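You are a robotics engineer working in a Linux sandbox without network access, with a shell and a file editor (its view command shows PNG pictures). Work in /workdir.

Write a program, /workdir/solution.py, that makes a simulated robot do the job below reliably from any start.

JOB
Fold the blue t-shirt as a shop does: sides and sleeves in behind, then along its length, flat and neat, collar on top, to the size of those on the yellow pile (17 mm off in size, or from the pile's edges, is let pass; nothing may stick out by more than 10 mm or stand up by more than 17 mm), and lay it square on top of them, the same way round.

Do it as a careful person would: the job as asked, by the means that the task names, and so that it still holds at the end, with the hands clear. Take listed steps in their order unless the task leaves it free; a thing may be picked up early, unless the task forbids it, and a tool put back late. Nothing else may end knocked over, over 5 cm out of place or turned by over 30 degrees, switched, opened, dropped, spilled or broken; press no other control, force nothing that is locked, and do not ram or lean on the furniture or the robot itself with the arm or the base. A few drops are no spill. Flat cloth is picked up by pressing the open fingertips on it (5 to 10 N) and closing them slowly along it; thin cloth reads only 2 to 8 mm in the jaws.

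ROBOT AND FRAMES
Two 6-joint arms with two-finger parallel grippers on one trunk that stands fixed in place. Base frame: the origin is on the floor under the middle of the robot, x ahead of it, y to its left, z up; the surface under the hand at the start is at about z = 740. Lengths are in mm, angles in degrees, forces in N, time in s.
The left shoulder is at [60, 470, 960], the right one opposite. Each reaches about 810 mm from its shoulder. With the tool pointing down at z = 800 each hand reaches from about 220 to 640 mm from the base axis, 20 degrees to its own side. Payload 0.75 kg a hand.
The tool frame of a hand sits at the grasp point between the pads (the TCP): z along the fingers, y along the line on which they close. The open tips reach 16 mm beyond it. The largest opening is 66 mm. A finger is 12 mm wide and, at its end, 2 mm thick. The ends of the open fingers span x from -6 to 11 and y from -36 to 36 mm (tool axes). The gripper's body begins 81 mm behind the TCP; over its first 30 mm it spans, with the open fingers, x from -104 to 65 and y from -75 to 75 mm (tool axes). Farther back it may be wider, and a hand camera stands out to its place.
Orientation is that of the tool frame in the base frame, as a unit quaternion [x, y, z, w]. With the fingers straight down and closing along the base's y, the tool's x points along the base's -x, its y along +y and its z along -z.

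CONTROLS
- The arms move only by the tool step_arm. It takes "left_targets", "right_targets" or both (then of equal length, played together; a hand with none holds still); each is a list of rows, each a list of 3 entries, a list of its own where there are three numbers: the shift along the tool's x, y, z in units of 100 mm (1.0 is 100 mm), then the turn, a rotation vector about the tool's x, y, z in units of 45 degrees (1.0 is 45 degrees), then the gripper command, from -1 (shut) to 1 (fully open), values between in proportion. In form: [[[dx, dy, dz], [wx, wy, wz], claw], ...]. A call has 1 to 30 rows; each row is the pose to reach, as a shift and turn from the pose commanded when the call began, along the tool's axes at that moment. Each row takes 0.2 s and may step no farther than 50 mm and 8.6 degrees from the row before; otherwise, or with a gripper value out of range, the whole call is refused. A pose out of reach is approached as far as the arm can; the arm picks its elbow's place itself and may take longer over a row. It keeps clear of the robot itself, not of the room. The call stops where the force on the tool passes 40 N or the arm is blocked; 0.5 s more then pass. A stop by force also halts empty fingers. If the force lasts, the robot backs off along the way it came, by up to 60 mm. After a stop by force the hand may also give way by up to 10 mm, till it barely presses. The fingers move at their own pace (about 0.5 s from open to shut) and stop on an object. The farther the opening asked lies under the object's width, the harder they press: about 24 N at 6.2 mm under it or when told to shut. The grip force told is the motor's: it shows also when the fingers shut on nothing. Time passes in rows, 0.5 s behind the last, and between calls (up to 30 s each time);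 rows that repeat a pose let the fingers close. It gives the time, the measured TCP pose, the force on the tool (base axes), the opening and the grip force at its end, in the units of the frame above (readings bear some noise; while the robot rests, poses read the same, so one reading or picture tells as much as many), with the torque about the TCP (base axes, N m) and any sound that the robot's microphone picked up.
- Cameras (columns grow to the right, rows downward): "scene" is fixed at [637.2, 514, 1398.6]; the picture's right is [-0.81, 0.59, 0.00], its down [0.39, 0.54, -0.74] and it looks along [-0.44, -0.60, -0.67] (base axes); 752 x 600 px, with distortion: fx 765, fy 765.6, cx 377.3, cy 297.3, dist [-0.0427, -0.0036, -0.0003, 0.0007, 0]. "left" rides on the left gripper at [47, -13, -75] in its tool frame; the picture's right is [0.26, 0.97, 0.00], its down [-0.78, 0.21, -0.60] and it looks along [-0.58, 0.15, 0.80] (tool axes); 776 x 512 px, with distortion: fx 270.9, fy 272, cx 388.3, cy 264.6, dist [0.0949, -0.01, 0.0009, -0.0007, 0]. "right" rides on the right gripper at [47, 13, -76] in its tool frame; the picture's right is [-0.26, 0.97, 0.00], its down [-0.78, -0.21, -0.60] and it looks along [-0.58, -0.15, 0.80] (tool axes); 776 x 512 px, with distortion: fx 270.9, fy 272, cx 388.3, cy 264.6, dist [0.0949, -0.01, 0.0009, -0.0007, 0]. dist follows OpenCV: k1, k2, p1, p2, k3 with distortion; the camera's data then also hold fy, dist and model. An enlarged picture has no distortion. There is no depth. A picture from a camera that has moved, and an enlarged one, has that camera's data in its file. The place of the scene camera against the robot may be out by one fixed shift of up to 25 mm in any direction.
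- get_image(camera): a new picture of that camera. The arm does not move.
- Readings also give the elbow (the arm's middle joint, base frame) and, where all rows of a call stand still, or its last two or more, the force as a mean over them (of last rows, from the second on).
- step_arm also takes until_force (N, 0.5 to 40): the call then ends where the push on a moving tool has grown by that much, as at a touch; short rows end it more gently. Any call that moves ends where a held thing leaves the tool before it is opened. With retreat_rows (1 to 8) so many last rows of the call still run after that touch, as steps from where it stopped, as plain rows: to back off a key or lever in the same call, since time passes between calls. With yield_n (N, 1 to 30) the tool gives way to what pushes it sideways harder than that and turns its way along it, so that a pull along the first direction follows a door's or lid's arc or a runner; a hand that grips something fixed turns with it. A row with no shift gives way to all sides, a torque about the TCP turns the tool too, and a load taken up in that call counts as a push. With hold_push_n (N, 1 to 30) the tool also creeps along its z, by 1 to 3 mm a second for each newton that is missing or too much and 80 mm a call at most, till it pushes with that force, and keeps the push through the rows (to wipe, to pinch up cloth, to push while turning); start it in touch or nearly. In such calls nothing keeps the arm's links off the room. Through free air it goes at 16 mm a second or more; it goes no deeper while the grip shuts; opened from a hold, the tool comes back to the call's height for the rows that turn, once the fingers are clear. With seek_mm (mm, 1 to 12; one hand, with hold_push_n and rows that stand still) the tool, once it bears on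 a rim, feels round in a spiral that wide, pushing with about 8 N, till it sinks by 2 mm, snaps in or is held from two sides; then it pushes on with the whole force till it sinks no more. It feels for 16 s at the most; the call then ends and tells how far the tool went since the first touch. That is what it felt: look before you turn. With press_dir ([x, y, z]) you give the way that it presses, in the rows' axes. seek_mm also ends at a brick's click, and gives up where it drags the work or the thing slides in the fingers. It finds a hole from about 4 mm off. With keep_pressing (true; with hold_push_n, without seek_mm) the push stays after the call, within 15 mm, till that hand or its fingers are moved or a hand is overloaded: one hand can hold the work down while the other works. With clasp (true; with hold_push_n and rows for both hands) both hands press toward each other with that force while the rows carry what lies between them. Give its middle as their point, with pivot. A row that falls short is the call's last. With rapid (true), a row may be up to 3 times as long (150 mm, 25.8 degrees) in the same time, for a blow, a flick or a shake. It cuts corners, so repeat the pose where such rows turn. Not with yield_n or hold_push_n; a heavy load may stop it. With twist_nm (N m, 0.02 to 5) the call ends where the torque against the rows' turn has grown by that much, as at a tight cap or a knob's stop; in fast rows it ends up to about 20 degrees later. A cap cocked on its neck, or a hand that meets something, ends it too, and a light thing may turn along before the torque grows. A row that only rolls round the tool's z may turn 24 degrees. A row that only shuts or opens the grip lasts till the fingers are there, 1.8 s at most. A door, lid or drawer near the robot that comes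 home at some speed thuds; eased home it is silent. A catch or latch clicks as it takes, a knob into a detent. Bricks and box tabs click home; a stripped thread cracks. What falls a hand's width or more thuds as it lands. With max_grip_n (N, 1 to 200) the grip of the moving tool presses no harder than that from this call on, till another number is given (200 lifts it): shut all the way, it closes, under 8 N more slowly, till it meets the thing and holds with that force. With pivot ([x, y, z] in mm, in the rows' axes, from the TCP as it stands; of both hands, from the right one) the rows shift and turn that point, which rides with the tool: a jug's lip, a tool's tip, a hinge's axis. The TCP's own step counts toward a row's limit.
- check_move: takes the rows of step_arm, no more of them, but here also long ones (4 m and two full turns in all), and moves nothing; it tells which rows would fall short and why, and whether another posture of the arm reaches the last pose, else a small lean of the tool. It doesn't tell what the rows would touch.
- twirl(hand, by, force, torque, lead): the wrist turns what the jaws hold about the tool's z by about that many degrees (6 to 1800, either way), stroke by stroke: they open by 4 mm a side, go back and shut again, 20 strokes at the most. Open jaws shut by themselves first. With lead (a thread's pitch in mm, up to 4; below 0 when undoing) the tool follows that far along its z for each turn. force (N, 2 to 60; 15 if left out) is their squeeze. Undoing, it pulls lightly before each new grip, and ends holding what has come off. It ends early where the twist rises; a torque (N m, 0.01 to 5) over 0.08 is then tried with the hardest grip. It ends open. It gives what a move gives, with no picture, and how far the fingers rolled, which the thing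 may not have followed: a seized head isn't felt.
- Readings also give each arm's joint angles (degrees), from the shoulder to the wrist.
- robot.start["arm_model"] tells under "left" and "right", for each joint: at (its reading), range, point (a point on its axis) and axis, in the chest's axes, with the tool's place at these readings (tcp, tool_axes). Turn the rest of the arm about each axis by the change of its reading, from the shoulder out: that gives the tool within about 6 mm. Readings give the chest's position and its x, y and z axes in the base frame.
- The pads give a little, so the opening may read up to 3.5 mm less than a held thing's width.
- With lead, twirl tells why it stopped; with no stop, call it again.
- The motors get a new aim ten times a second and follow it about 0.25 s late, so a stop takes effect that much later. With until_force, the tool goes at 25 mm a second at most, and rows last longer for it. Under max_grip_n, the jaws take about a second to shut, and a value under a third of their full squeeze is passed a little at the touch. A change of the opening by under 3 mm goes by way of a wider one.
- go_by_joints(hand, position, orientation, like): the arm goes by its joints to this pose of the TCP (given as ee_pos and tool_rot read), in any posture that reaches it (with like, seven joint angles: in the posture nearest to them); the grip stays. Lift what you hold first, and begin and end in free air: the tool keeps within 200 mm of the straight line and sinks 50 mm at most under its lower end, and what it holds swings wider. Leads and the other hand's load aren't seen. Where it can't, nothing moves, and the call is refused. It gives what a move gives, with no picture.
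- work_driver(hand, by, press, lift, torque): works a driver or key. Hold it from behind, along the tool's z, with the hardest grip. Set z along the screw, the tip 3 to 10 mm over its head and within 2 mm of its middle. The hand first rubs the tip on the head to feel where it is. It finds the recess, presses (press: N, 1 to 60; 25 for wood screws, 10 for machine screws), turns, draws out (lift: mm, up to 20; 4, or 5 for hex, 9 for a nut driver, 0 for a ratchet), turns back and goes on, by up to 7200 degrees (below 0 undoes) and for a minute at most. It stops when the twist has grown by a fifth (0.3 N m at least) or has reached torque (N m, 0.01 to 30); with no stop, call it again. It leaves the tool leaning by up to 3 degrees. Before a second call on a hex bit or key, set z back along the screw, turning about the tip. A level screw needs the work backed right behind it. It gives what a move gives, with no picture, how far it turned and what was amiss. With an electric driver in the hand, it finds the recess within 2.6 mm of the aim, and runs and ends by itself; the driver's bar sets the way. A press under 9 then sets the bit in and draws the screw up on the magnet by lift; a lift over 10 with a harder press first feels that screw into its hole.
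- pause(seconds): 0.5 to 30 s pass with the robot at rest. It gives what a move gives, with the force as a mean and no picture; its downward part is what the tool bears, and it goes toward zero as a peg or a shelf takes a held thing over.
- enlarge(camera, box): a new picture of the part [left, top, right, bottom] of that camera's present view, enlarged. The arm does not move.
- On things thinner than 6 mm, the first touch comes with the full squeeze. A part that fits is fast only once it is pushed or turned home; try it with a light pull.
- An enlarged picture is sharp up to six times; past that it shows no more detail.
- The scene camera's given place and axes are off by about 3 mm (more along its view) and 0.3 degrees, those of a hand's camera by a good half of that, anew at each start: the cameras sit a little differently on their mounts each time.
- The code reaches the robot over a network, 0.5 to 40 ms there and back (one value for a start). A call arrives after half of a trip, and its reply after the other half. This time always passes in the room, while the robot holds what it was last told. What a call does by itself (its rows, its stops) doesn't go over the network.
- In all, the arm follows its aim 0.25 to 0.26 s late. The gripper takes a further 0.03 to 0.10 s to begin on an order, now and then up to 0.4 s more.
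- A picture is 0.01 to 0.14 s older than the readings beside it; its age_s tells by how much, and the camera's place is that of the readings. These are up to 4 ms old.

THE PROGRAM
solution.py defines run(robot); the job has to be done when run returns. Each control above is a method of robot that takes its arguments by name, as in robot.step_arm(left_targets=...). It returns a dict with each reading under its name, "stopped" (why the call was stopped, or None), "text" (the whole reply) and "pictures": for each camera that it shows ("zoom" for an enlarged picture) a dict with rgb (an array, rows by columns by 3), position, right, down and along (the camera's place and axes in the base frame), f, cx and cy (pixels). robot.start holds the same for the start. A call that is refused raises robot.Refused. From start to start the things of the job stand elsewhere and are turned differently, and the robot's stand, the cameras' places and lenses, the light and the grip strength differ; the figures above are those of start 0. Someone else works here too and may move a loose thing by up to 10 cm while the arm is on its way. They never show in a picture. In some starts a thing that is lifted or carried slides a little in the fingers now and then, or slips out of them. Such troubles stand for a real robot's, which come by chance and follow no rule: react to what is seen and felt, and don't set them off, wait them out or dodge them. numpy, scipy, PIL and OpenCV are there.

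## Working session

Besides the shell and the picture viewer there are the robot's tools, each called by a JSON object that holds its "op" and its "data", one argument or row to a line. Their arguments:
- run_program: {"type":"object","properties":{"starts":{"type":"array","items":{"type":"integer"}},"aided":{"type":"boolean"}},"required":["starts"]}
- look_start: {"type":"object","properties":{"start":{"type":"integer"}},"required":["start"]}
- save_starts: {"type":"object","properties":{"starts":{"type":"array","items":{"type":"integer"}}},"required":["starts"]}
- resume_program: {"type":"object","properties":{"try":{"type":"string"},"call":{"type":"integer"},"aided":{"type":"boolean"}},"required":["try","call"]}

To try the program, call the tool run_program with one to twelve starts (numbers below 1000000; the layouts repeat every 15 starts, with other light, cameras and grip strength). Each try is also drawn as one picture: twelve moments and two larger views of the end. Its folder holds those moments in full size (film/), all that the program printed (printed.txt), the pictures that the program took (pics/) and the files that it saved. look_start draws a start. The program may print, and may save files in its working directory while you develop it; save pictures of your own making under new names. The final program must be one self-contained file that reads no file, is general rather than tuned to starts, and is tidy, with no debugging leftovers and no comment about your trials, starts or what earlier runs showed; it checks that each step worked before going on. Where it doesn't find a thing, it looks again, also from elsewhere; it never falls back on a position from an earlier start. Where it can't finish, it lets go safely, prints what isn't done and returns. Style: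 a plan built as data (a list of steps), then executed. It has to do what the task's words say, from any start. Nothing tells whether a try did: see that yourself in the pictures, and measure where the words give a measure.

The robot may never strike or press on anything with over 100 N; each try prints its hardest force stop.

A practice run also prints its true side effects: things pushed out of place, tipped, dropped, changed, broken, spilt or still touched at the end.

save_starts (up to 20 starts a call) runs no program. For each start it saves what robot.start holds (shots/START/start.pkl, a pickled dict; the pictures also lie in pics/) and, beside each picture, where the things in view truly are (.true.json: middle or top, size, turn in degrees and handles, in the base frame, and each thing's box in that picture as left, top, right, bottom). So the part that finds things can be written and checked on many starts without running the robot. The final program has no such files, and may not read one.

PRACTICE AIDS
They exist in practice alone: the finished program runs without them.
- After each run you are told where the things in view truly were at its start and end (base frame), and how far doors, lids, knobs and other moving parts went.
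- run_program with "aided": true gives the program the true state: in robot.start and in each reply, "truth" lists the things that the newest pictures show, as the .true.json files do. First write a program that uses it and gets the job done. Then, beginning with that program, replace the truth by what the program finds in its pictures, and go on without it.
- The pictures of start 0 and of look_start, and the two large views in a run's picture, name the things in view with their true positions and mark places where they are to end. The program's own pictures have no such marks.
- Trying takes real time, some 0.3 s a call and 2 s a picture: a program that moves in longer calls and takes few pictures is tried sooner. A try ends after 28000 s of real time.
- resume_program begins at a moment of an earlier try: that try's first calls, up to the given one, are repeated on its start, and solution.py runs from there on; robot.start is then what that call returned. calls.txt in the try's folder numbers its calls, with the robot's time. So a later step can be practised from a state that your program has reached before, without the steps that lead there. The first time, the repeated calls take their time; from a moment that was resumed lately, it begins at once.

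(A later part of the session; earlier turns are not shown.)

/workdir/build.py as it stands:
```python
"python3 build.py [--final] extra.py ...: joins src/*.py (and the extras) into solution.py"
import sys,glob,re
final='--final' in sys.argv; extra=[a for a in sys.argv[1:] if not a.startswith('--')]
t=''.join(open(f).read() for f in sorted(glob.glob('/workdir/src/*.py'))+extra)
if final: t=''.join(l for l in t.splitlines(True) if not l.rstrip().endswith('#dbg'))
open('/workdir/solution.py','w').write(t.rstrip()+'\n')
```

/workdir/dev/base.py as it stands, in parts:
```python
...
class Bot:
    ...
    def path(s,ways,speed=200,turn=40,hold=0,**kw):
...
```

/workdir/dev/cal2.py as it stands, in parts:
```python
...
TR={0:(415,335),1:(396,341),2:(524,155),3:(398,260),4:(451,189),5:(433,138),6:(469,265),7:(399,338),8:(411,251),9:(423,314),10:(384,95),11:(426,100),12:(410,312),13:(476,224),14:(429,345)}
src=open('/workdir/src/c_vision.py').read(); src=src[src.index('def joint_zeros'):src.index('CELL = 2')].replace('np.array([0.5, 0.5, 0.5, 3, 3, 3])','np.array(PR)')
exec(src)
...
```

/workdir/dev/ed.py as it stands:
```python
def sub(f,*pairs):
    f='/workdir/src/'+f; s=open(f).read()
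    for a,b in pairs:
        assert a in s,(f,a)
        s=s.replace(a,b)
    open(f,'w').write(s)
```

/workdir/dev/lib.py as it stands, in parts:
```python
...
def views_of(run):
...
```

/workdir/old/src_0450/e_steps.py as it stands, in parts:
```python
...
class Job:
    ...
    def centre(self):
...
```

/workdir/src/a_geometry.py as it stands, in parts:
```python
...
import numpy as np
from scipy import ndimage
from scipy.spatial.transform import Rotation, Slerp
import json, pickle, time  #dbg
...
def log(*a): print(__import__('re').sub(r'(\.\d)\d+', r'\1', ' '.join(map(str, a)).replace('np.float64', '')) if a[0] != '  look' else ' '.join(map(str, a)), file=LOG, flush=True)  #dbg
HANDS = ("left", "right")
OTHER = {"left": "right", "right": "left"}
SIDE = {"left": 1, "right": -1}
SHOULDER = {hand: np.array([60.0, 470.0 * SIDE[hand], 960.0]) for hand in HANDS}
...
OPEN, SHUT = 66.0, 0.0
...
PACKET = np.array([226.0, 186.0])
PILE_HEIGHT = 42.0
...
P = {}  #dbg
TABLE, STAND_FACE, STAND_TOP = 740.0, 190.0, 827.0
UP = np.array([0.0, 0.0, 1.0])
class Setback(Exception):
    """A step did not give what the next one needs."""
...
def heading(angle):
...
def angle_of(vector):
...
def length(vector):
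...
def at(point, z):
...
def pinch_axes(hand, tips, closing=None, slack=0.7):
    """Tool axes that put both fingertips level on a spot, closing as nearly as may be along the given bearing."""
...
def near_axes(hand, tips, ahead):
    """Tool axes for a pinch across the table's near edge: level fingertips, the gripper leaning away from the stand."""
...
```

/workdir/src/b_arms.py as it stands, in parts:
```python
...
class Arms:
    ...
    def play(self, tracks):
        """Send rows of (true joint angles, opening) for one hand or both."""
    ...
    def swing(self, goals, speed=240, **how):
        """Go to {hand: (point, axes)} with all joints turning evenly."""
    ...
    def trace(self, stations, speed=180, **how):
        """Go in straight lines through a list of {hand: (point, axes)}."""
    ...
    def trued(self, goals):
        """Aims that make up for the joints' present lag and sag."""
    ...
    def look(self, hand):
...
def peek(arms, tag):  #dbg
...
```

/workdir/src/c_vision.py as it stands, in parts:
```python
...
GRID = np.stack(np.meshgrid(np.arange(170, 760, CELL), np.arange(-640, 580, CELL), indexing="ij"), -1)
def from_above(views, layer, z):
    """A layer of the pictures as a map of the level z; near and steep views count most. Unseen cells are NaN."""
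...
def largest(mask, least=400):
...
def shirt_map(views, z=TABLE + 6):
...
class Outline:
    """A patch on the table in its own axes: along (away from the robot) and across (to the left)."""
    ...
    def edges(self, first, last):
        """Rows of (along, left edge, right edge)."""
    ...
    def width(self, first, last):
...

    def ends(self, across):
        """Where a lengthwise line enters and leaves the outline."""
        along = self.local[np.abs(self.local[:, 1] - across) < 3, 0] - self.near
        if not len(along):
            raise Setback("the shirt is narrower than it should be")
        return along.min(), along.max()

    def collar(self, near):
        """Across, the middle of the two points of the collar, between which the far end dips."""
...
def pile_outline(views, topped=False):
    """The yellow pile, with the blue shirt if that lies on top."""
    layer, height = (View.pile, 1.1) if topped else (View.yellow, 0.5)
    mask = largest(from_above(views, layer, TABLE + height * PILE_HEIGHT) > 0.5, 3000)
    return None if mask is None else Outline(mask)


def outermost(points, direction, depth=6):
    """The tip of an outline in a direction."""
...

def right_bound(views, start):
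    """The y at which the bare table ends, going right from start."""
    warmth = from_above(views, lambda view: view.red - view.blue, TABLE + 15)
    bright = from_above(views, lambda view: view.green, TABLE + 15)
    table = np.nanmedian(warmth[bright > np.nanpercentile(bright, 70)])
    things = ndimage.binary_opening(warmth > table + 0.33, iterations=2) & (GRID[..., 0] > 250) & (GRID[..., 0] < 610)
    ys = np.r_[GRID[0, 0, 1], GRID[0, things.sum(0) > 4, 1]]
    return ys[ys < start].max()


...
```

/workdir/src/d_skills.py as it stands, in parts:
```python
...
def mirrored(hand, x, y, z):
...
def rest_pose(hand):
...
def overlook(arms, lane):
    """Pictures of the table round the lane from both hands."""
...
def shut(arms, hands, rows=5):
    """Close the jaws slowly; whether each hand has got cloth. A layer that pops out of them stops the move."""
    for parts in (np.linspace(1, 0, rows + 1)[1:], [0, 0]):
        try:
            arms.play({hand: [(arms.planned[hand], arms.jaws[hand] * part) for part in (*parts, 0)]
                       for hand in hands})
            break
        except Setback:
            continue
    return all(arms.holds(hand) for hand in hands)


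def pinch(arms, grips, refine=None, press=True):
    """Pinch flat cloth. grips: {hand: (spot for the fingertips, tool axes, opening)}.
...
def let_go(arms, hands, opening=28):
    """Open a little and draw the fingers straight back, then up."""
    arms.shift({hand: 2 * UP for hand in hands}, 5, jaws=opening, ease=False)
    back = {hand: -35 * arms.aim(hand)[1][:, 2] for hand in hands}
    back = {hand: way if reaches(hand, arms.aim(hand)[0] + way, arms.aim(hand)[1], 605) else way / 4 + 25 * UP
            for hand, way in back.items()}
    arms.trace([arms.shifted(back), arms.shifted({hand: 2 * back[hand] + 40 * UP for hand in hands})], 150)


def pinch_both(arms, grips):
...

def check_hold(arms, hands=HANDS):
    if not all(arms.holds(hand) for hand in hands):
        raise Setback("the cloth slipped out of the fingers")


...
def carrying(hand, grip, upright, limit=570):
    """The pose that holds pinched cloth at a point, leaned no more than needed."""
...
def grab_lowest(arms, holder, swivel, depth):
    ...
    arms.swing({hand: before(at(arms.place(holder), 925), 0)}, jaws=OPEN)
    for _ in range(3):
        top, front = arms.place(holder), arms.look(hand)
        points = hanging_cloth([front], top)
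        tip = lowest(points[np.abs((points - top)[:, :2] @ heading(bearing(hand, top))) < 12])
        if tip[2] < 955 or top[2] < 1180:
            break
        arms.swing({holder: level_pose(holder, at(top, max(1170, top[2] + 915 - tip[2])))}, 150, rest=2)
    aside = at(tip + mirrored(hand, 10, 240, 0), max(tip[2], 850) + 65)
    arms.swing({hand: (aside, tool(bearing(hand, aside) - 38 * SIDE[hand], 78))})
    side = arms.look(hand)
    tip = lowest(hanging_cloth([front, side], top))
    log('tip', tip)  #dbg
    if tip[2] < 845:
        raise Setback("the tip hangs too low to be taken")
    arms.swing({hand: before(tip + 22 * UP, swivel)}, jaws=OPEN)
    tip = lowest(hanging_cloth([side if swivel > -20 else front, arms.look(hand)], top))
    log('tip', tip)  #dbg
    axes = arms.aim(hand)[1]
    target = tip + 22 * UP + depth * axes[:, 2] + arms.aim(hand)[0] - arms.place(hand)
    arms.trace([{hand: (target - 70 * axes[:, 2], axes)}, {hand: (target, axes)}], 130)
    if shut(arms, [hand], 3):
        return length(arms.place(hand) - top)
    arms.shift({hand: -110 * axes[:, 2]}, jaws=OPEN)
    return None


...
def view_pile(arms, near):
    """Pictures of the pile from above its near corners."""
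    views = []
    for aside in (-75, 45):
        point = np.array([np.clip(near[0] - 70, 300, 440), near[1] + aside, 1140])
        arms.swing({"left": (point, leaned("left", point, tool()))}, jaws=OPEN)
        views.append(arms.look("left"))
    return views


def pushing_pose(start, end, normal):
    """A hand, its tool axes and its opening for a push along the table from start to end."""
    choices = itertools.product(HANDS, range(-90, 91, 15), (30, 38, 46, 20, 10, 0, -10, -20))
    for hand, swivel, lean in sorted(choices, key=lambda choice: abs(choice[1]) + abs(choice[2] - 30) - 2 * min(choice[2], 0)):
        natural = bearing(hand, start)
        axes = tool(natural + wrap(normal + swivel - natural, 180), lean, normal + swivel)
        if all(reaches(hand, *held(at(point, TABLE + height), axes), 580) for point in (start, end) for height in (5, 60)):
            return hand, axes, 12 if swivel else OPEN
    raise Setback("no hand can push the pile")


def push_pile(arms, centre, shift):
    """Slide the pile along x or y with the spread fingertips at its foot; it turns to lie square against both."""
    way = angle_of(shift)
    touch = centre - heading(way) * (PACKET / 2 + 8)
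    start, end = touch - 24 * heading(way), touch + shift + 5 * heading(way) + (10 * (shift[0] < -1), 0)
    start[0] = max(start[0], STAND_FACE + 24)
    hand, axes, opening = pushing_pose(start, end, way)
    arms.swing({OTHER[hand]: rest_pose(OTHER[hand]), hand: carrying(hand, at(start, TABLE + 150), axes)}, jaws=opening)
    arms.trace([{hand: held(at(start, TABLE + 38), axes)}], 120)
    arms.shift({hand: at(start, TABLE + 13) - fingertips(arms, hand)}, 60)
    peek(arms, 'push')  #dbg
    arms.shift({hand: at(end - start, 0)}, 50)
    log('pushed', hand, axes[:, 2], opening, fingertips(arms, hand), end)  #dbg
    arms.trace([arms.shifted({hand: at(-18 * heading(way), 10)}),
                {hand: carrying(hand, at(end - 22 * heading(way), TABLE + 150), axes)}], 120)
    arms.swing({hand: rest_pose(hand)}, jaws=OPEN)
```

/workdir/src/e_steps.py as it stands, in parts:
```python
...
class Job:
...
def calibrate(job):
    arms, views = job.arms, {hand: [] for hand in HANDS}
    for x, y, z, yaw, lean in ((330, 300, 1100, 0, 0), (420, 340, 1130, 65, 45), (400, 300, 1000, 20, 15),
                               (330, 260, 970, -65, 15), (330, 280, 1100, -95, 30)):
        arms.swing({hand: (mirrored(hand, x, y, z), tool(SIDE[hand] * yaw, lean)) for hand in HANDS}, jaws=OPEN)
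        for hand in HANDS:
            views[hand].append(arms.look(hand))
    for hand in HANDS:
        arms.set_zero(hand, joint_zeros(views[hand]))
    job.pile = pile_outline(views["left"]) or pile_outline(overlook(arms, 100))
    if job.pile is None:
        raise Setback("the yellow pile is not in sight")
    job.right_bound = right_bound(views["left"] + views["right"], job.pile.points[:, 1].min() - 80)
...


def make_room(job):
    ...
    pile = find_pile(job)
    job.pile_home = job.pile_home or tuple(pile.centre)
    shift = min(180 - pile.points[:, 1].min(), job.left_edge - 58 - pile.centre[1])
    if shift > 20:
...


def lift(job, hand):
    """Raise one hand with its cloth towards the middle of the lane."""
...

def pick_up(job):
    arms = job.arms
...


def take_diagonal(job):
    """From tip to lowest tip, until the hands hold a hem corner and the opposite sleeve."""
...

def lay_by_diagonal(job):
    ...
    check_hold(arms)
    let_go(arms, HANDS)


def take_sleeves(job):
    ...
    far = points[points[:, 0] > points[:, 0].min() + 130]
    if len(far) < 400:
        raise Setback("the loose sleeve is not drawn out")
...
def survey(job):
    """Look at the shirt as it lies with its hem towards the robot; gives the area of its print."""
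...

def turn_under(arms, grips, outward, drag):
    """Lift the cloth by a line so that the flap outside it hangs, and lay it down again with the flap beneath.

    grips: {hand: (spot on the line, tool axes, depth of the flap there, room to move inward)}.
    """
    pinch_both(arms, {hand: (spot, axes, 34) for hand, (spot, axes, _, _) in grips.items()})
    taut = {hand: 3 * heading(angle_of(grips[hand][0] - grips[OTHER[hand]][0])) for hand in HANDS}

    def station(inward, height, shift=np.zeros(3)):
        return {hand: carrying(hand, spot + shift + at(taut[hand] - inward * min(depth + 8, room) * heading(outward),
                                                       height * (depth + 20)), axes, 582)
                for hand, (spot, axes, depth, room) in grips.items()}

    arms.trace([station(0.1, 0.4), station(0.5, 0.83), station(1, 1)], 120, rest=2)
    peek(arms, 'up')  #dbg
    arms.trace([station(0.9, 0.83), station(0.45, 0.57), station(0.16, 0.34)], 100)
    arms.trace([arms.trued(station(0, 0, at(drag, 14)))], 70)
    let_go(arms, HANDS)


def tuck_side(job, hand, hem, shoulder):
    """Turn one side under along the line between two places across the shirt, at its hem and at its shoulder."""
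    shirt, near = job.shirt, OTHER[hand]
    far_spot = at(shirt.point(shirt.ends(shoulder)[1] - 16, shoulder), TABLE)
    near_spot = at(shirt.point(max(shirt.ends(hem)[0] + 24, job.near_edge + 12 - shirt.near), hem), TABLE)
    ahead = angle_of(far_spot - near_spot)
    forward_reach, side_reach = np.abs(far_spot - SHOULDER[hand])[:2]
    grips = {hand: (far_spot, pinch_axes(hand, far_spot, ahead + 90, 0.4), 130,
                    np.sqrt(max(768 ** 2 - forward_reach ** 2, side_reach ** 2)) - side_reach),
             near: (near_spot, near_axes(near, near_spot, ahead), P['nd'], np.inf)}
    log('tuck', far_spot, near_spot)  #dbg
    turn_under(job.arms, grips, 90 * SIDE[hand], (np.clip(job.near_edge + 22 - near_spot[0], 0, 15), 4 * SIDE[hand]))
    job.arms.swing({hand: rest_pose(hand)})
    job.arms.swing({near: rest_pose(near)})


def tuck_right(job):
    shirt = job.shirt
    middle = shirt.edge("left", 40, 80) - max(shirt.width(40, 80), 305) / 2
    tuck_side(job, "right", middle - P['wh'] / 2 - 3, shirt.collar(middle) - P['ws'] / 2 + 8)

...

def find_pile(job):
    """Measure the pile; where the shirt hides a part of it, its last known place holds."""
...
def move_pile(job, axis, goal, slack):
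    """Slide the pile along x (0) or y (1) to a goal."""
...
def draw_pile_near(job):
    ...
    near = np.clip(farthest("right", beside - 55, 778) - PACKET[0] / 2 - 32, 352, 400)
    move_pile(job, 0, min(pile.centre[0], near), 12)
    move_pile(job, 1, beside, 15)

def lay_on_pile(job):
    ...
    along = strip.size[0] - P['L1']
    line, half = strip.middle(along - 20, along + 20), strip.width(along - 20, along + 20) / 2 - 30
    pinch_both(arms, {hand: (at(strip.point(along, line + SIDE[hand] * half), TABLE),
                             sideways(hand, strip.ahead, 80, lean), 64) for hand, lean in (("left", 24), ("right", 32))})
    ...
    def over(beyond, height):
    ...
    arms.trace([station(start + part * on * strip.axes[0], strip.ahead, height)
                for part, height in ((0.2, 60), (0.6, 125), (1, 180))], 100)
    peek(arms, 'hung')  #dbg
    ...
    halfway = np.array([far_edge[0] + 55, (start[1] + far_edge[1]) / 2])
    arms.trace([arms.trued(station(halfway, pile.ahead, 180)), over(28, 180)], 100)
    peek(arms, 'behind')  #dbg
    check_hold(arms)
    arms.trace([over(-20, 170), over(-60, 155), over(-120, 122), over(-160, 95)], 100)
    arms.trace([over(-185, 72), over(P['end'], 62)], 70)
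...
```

```bash
cd /workdir; cat > /tmp/e2.py <<'EOF'
import sys; sys.path.insert(0,'dev')
from ed import sub
sub('d_skills.py',
('aside = at(tip + mirrored(hand, 10, 240, 0), max(tip[2], 850) + 65)','aside = at(top + mirrored(hand, 20, 265, 0), max(tip[2], 850) + 65)'),
('[side if swivel > -20 else front, arms.look(hand)]','[front, side, arms.look(hand)]'),
('    if shut(arms, [hand], 3):','    if shut(arms, [hand], 1):'),
('''    for parts in (np.linspace(1, 0, rows + 1)[1:], [0, 0]):
        try:
            arms.play({hand: [(arms.planned[hand], arms.jaws[hand] * part) for part in (*parts, 0)]
                       for hand in hands})
''','''    for parts in (np.linspace(1, 0, rows + 1)[1:], [0]):
        try:
            arms.play({hand: [(arms.planned[hand], arms.jaws[hand] * part) for part in parts] for hand in hands})
'''),
('{hand: 2 * UP for hand in hands}, 5, jaws=opening, ease=False)','{hand: 2 * UP for hand in hands}, 50, jaws=opening, ease=False)'),
('''def check_hold(''','''def tip_grip(hand, points, tip, nearest):
    """A grip for pinch on a tip of an outline."""
    outward = angle_of(tip - points[np.linalg.norm(points - tip, axis=1) < 50].mean(0))
    spot = at(np.maximum(tip - 14 * heading(outward), (nearest, -np.inf)), TABLE)
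    return spot, pinch_axes(hand, spot, outward, 1.5), 40


def check_hold('''),
('''    for aside in (-75, 45):
        point = np.array([np.clip(near[0] - 70, 300, 440), near[1] + aside, 1140])''','''    for aside in (-65, 40):
        point = np.array([np.clip(near[0] - 75, 290, 440), near[1] + aside, 1080])'''),
('(30, 38, 46, 20, 10, 0, -10, -20)','(30, 38, 46, 20, 10, 0, -10, -20, -30, -38)'),
('abs(choice[1]) + abs(choice[2] - 30) - 2 * min(choice[2], 0)','2 * abs(choice[1]) + abs(choice[2] - 30) - min(choice[2], 0)'),
('(10 * (shift[0] < -1), 0)','(16 * (shift[0] < -1), 0)'),
)
sub('c_vision.py',
('''    mask = largest(from_above(views, layer, TABLE + height * PILE_HEIGHT) > 0.5, 3000)
''','''    mask = from_above(views, layer, TABLE + height * PILE_HEIGHT) > 0.5
    mask = largest(ndimage.binary_closing(mask, iterations=3), 3000)
'''),
('''    def ends(self, across):''','''    def bulge(self, hand):
        """How far one long edge sticks out beyond its general line."""
        rows = self.edges(6, self.size[0] - 20)
        along, edge = rows[:, 0], SIDE[hand] * rows[:, 1 + HANDS.index(hand)]
        line = stats.theilslopes(edge, along)
        return float((edge - line[0] * along).max() - np.median(edge - line[0] * along))

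    def ends(self, across):'''),
('''def right_bound(''','''def sharpest_tip(points):
    """The sharpest corner of a spread outline that is within reach, if there is one."""
    tips = [tip for tip in cv2.convexHull(np.float32(points))[:, 0]
            if length(tip - points.mean(0)) > 170 and 245 < tip[0] < 600 and -380 < tip[1] < 70]
    return min(tips, key=lambda tip: (np.linalg.norm(points - tip, axis=1) < 60).sum(), default=None)


def right_bound('''))
sub('a_geometry.py',('from scipy import ndimage\n','from scipy import ndimage, stats\n'))
s=open('src/e_steps.py').read()
a=s.index('def pick_up'); b=s.index('def take_diagonal')
s=s[:a]+'''def holds_to_try(job):
    """Hands and grips to pick the shirt up by: a corner if it lies spread out, else its middle."""
    def nearer_hand(spot):
        return "left" if spot[1] > -20 else "right"

    if job.topped:
        hand, spot, heights = "left", job.pile.centre, [TABLE + PILE_HEIGHT + 8]
    else:
        mask = shirt_map(overlook(job.arms, job.middle), TABLE + 12)
        tip = sharpest_tip(GRID[mask])
        if tip is not None:
            yield nearer_hand(tip), tip_grip(nearer_hand(tip), GRID[mask], tip, job.near_edge + 28), True
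        depth = ndimage.distance_transform_edt(mask)
        inner = GRID[depth > 0.6 * depth.max()]
        spot = inner[np.linalg.norm(inner - (400, 0), axis=1).argmin()]
        hand, heights = nearer_hand(spot), [TABLE + 25, TABLE]
    for z in heights:
        yield hand, (at(spot, z), pinch_axes(hand, at(spot, z)), 50), False


def pick_up(job):
    arms = job.arms
    for hand, grip, by_tip in holds_to_try(job):
        arms.swing({OTHER[hand]: rest_pose(OTHER[hand])})
        if pinch(arms, {hand: grip}, press=grip[0][2] != TABLE + 25):
            lift(job, hand)
            job.holder, job.held_by_tip, job.topped, job.neat = hand, by_tip, False, False
            return
        let_go(arms, [hand], OPEN)
    raise Setback("the fingers did not get the cloth")


'''+s[b:]
a=s.index('    if len(far) < 400'); b=s.index('        let_go(arms, HANDS)\n        return take_sleeves')
s=s[:a]+'''    reach = {hand: np.max((far - far.mean(0)) @ heading(28 * SIDE[hand])) if len(far) else 0 for hand in HANDS}
    hem_side = max(HANDS, key=reach.get)
    tips = {hand: outermost(points, heading((28 if hand == hem_side else 125) * SIDE[hand])) for hand in HANDS}
    peek(arms, 'diag'); log('sleeves', hem_side, reach, tips)  #dbg
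    if reach[hem_side] < max(85, reach[OTHER[hem_side]] + 15):
        raise Setback("the loose sleeve is not drawn out")
    if not pinch(arms, {hand: tip_grip(hand, points, tip, job.near_edge + 28) for hand, tip in tips.items()}):
'''+s[b:]
a=s.index('def turn_under'); b=s.index('def find_pile')
s=s[:a]+'''def turn_under(arms, grips, outward, drag):
    """Lift the cloth by a line so that the flap outside it hangs, and lay it down again with the flap beneath.

    grips: {hand: (spot on the line, tool axes, how far to lift it, how far to carry it inward)}.
    """
    pinch_both(arms, {hand: (spot, axes, 34) for hand, (spot, axes, _, _) in grips.items()})
    taut = {hand: 3 * heading(angle_of(grips[hand][0] - grips[OTHER[hand]][0])) for hand in HANDS}

    def station(inward, up, shift=np.zeros(3)):
        return {hand: carrying(hand, spot + shift + at(taut[hand] - inward * way * heading(outward), up * height), axes, 582)
                for hand, (spot, axes, height, way) in grips.items()}

    arms.trace([station(0.1, 0.4), station(0.5, 0.83), station(1, 1)], 120, rest=2)
    peek(arms, 'up')  #dbg
    arms.trace([station(0.9, 0.8), station(0.48, 0.55), station(0.18, 0.34)], 100)
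    arms.trace([arms.trued(station(0, 0, at(drag, 14)))], 70)
    let_go(arms, HANDS)


def tuck_side(job, hand, hem, shoulder):
    """Turn one side under along the line between two places across the shirt, at its hem and at its shoulder."""
    shirt, near = job.shirt, OTHER[hand]
    far_spot = at(shirt.point(shirt.ends(shoulder)[1] - 16, shoulder), TABLE)
    near_spot = at(shirt.point(max(shirt.ends(hem)[0] + 24, job.near_edge + 12 - shirt.near), hem), TABLE)
    ahead = angle_of(far_spot - near_spot)
    forward_reach, side_reach = np.abs(far_spot - SHOULDER[hand])[:2]
    room = np.sqrt(max(768 ** 2 - forward_reach ** 2, side_reach ** 2)) - side_reach
    flap = np.clip(abs(shirt.edge(hand, 30, 90) - hem), 60, 80)
    grips = {hand: (far_spot, pinch_axes(hand, far_spot, ahead + 90, 0.4), 150, min(138, room)),
             near: (near_spot, near_axes(near, near_spot, ahead), flap + 42, flap + 55)}
    log('tuck', far_spot, near_spot, flap)  #dbg
    turn_under(job.arms, grips, 90 * SIDE[hand], (np.clip(job.near_edge + 22 - near_spot[0], 0, 15), 4 * SIDE[hand]))
    job.arms.swing({hand: rest_pose(hand)})
    job.arms.swing({near: rest_pose(near)})


def tuck_right(job):
    shirt = job.shirt
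    middle = shirt.edge("left", 40, 80) - max(shirt.width(40, 80), 305) / 2
    tuck_side(job, "right", middle - P['wh'] / 2 - 2, shirt.collar(middle) - P['ws'] / 2 + 8)


def check_right(job):
    survey(job)
    shirt = job.shirt
    log('bulge', shirt.bulge("right"))  #dbg
    if shirt.size[0] < 410 or shirt.width(40, 80) < 195:
        raise Setback("the shirt has got out of shape")
    if shirt.width(40, 80) > 275 or shirt.bulge("right") > 22:
        return tuck_right


def tuck_left(job):
    shirt = job.shirt
    tuck_side(job, "left", shirt.edge("right", 30, 130) + P['wh'] + 2, shirt.edge("right", 340, 380) + P['ws'] - 4)


def check_strip(job):
    survey(job)
    strip = job.shirt
    log('bulge', strip.bulge("left"), strip.bulge("right"))  #dbg
    if strip.size[0] < 410 or strip.width(40, 80) < 135:
        raise Setback("the shirt has got out of shape")
    if max(strip.width(30, 90), strip.width(330, 390)) > P['wmax'] or strip.bulge("left") > 22:
        return tuck_left


'''+s[b:]
open('src/e_steps.py','w').write(s)
sub('e_steps.py',
('''    shift = min(180''','''    if pile.centre[0] > 490:
        move_pile(job, 0, 400, 30)
        pile = job.pile
    shift = min(180'''),
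('    move_pile(job, 0, min(pile.centre[0], near), 12)\n','    if pile.centre[0] > near + 8:\n        move_pile(job, 0, near - 8, 16)\n'),
('''    line, half = strip.middle(along - 20, along + 20), strip.width(along - 20, along + 20) / 2 - 30
''','''    seen = GRID[shirt_map(view_pile(arms, strip.point(along, strip.middle(40, 360))), TABLE + 10)] @ strip.axes.T
    across = seen[np.abs(seen[:, 0] - strip.near - along) < 40, 1]
    if len(across) < 1000:
        raise Setback("the shirt has been moved")
    line, half = across.mean(), strip.width(along - 20, along + 20) / 2 - 30
    log('line', line, strip.middle(along - 40, along + 40))  #dbg
'''),
('((0.2, 60), (0.6, 125), (1, 180))], 100)','((0.2, 65), (0.6, 140), (0.95, 205), (1, P[\'hh\']))], 100)'),
('''    arms.trace([arms.trued(station(halfway, pile.ahead, 180)), over(28, 180)], 100)''','''    arms.trace([arms.trued(station(halfway, pile.ahead, P['hh'])), over(34, P['hh'])], 100, rest=4)'''),
('arms.trace([over(-20, 170),','arms.trace([over(18, 200), over(-20, 172),'),
('''    job.pile = pile_outline(views["left"]) or''','''    job.pile = pile_outline(views["left"]) or'''),
)
EOF
python3 /tmp/e2.py; cat > dev/p.py <<'EOF'
P.update(lay=[(625,1147),(546,1112),(406,997),(284,877),(224,786)])
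P.update(wh=172, ws=172, wmax=200, hs=10, hh=250)
P.update(L1=225, end=-196, redo=0)
EOF
python3 - <<'EOF'
import sys; sys.path.insert(0,'/workdir/dev')
from lib import *
for c,sh in (((524,155),(-124,0)),((400,155),(0,130)),((561,279),(-170,0)),((433,138),(0,80)),((384,95),(0,125)),((426,100),(0,125)),((476,224),(0,60)),((476,284),(-90,0)),((385,190),(0,150)),((385,290),(0,-100)),((385,155),(140,0)),((385,180),(0,-85)),((451,189),(0,90))):
    c=np.array(c,float); sh=np.array(sh,float); way=angle_of(sh); touch=c-heading(way)*(PACKET/2+8); s,e=touch-24*heading(way),touch+sh+5*heading(way); s[0]=max(s[0],214)
    h,a,o=pushing_pose(s,e,way); print(c,sh,h,a[:,2].round(2),round(angle_of(-a[:,0])),o)
for run in sorted(glob.glob('/workdir/runs/106_*')):
    V=views_of(run); k=0
    for l in open(run+'/log.txt'):
        if l.startswith('  look'): k+=1
        if l.startswith('flat'):
            o=Outline(shirt_map(V[k-4:k]),0); print(run[-2:],round(o.bulge('left')),round(o.bulge('right')),end=' | ')
        if l.startswith('sleeves') or l.startswith('hem'): print(l[:3],sharpest_tip(GRID[shirt_map(V[k-4:k],752)]),end=' ')
    print()
EOF
```

```text
[524. 155.] [-124.    0.] left [ 0.6 -0.  -0.8] 0 66.0
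[400. 155.] [  0. 130.] left [ 0.  0. -1.] -90 66.0
[561. 279.] [-170.    0.] left [ 0.6  0.2 -0.8] 15 12
[433. 138.] [ 0. 80.] right [ 0.   0.7 -0.7] 90 66.0
[384.  95.] [  0. 125.] right [ 0.   0.6 -0.8] 90 66.0
[426. 100.] [  0. 125.] right [ 0.   0.7 -0.7] 90 66.0
[476. 224.] [ 0. 60.] left [ 0.  0. -1.] -90 66.0
[476. 284.] [-90.   0.] left [ 0.2 -0.  -1. ] 0 66.0
[385. 190.] [  0. 150.] left [ 0.   0.2 -1. ] -90 66.0
[385. 290.] [   0. -100.] left [ 0.  -0.5 -0.9] -90 66.0
[385. 155.] [140.   0.] left [ 0.2  0.  -1. ] 0 66.0
[385. 180.] [  0. -85.] left [ 0.  -0.5 -0.9] -90 66.0
[451. 189.] [ 0. 90.] left [ 0.  0. -1.] -90 66.0

sle [ 268. -330.] hem [ 542. -338.] 62 22 29 | 62 36 34 | 62 5 21 | 62 4 21 | 62 5 21 | 
sle [ 268. -346.] hem [ 556. -254.] sle [ 246. -314.] hem [ 538. -288.] 63 42 38 | 63 48 15 | 63 2 9 | 
sle [ 254. -366.] hem [ 536. -350.] 65 13 29 | 65 7 9 | 65 4 9 | 
sle [ 276. -350.] hem [530.  60.] sle [ 282. -352.] hem [ 332. -270.] 
sle [ 254. -320.] hem [ 340. -184.] 73 26 34 | 73 22 6 | 73 4 6 | 
```

```bash
cd /workdir && ls; wc -l src/*.py; cat dev/p.py; cat dev/x3.py; python3 build.py dev/p.py dev/x3.py; python3 dev/mock.py 2>&1 | tail -30
```

```text
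build.py
dev
log.txt
old
pics
runs
shots
solution.py
src
start0
view
  225 src/a_geometry.py
  180 src/b_arms.py
  279 src/c_vision.py
  206 src/d_skills.py
  405 src/e_steps.py
  116 src/f_plan.py
 1411 total
P.update(lay=[(625,1147),(546,1112),(406,997),(284,877),(224,786)])
P.update(wh=172, ws=172, wmax=200, hs=10, hh=250)
P.update(L1=225, end=-196, redo=0)
SETBACKS = 4
T_MAX = dict(pick_up=200, take_diagonal=240, take_hem=400, tuck_right=440, tuck_left=470)
sleeves left {'left': (105.6), 'right': (105.6)} {'left': array([558. , -62.1]), 'right': array([ 251.3, -327.5])}
SETBACK the loose sleeve is not drawn out
===== make_room call 79 t 153.9
pile (array([405.7, 308.4]), 7.2, array([221.4, 180. ]))
lane -3.0 10.0
===== pick_up call 81 t 156.3
pinch miss {'right': array([0., 0., 4.])}
===== take_diagonal call 90 t 172.0
span 500
===== lay_by_diagonal call 93 t 181.3
===== take_sleeves call 97 t 189.8
sleeves left {'left': (105.6), 'right': (105.6)} {'left': array([558. , -62.1]), 'right': array([ 251.3, -327.5])}
SETBACK the loose sleeve is not drawn out
===== make_room call 103 t 199.4
pile (array([405.7, 308.4]), 7.2, array([221.4, 180. ]))
lane -3.0 10.0
===== pick_up call 105 t 201.8
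pinch miss {'right': array([0., 0., 4.])}
===== take_diagonal call 114 t 217.5
span 500
===== lay_by_diagonal call 117 t 226.8
===== take_sleeves call 121 t 235.4
sleeves left {'left': (105.6), 'right': (105.6)} {'left': array([558. , -62.1]), 'right': array([ 251.3, -327.5])}
SETBACK the loose sleeve is not drawn out
Could not hold it by both sleeves: the loose sleeve is not drawn out.
Could not hold it by both sleeves: the loose sleeve is not drawn out.
Could not hold it by both sleeves: the loose sleeve is not drawn out.
Could not hold it by both sleeves: the loose sleeve is not drawn out.
Could not hold it by both sleeves: the loose sleeve is not drawn out.
239.49999999999991 123
```

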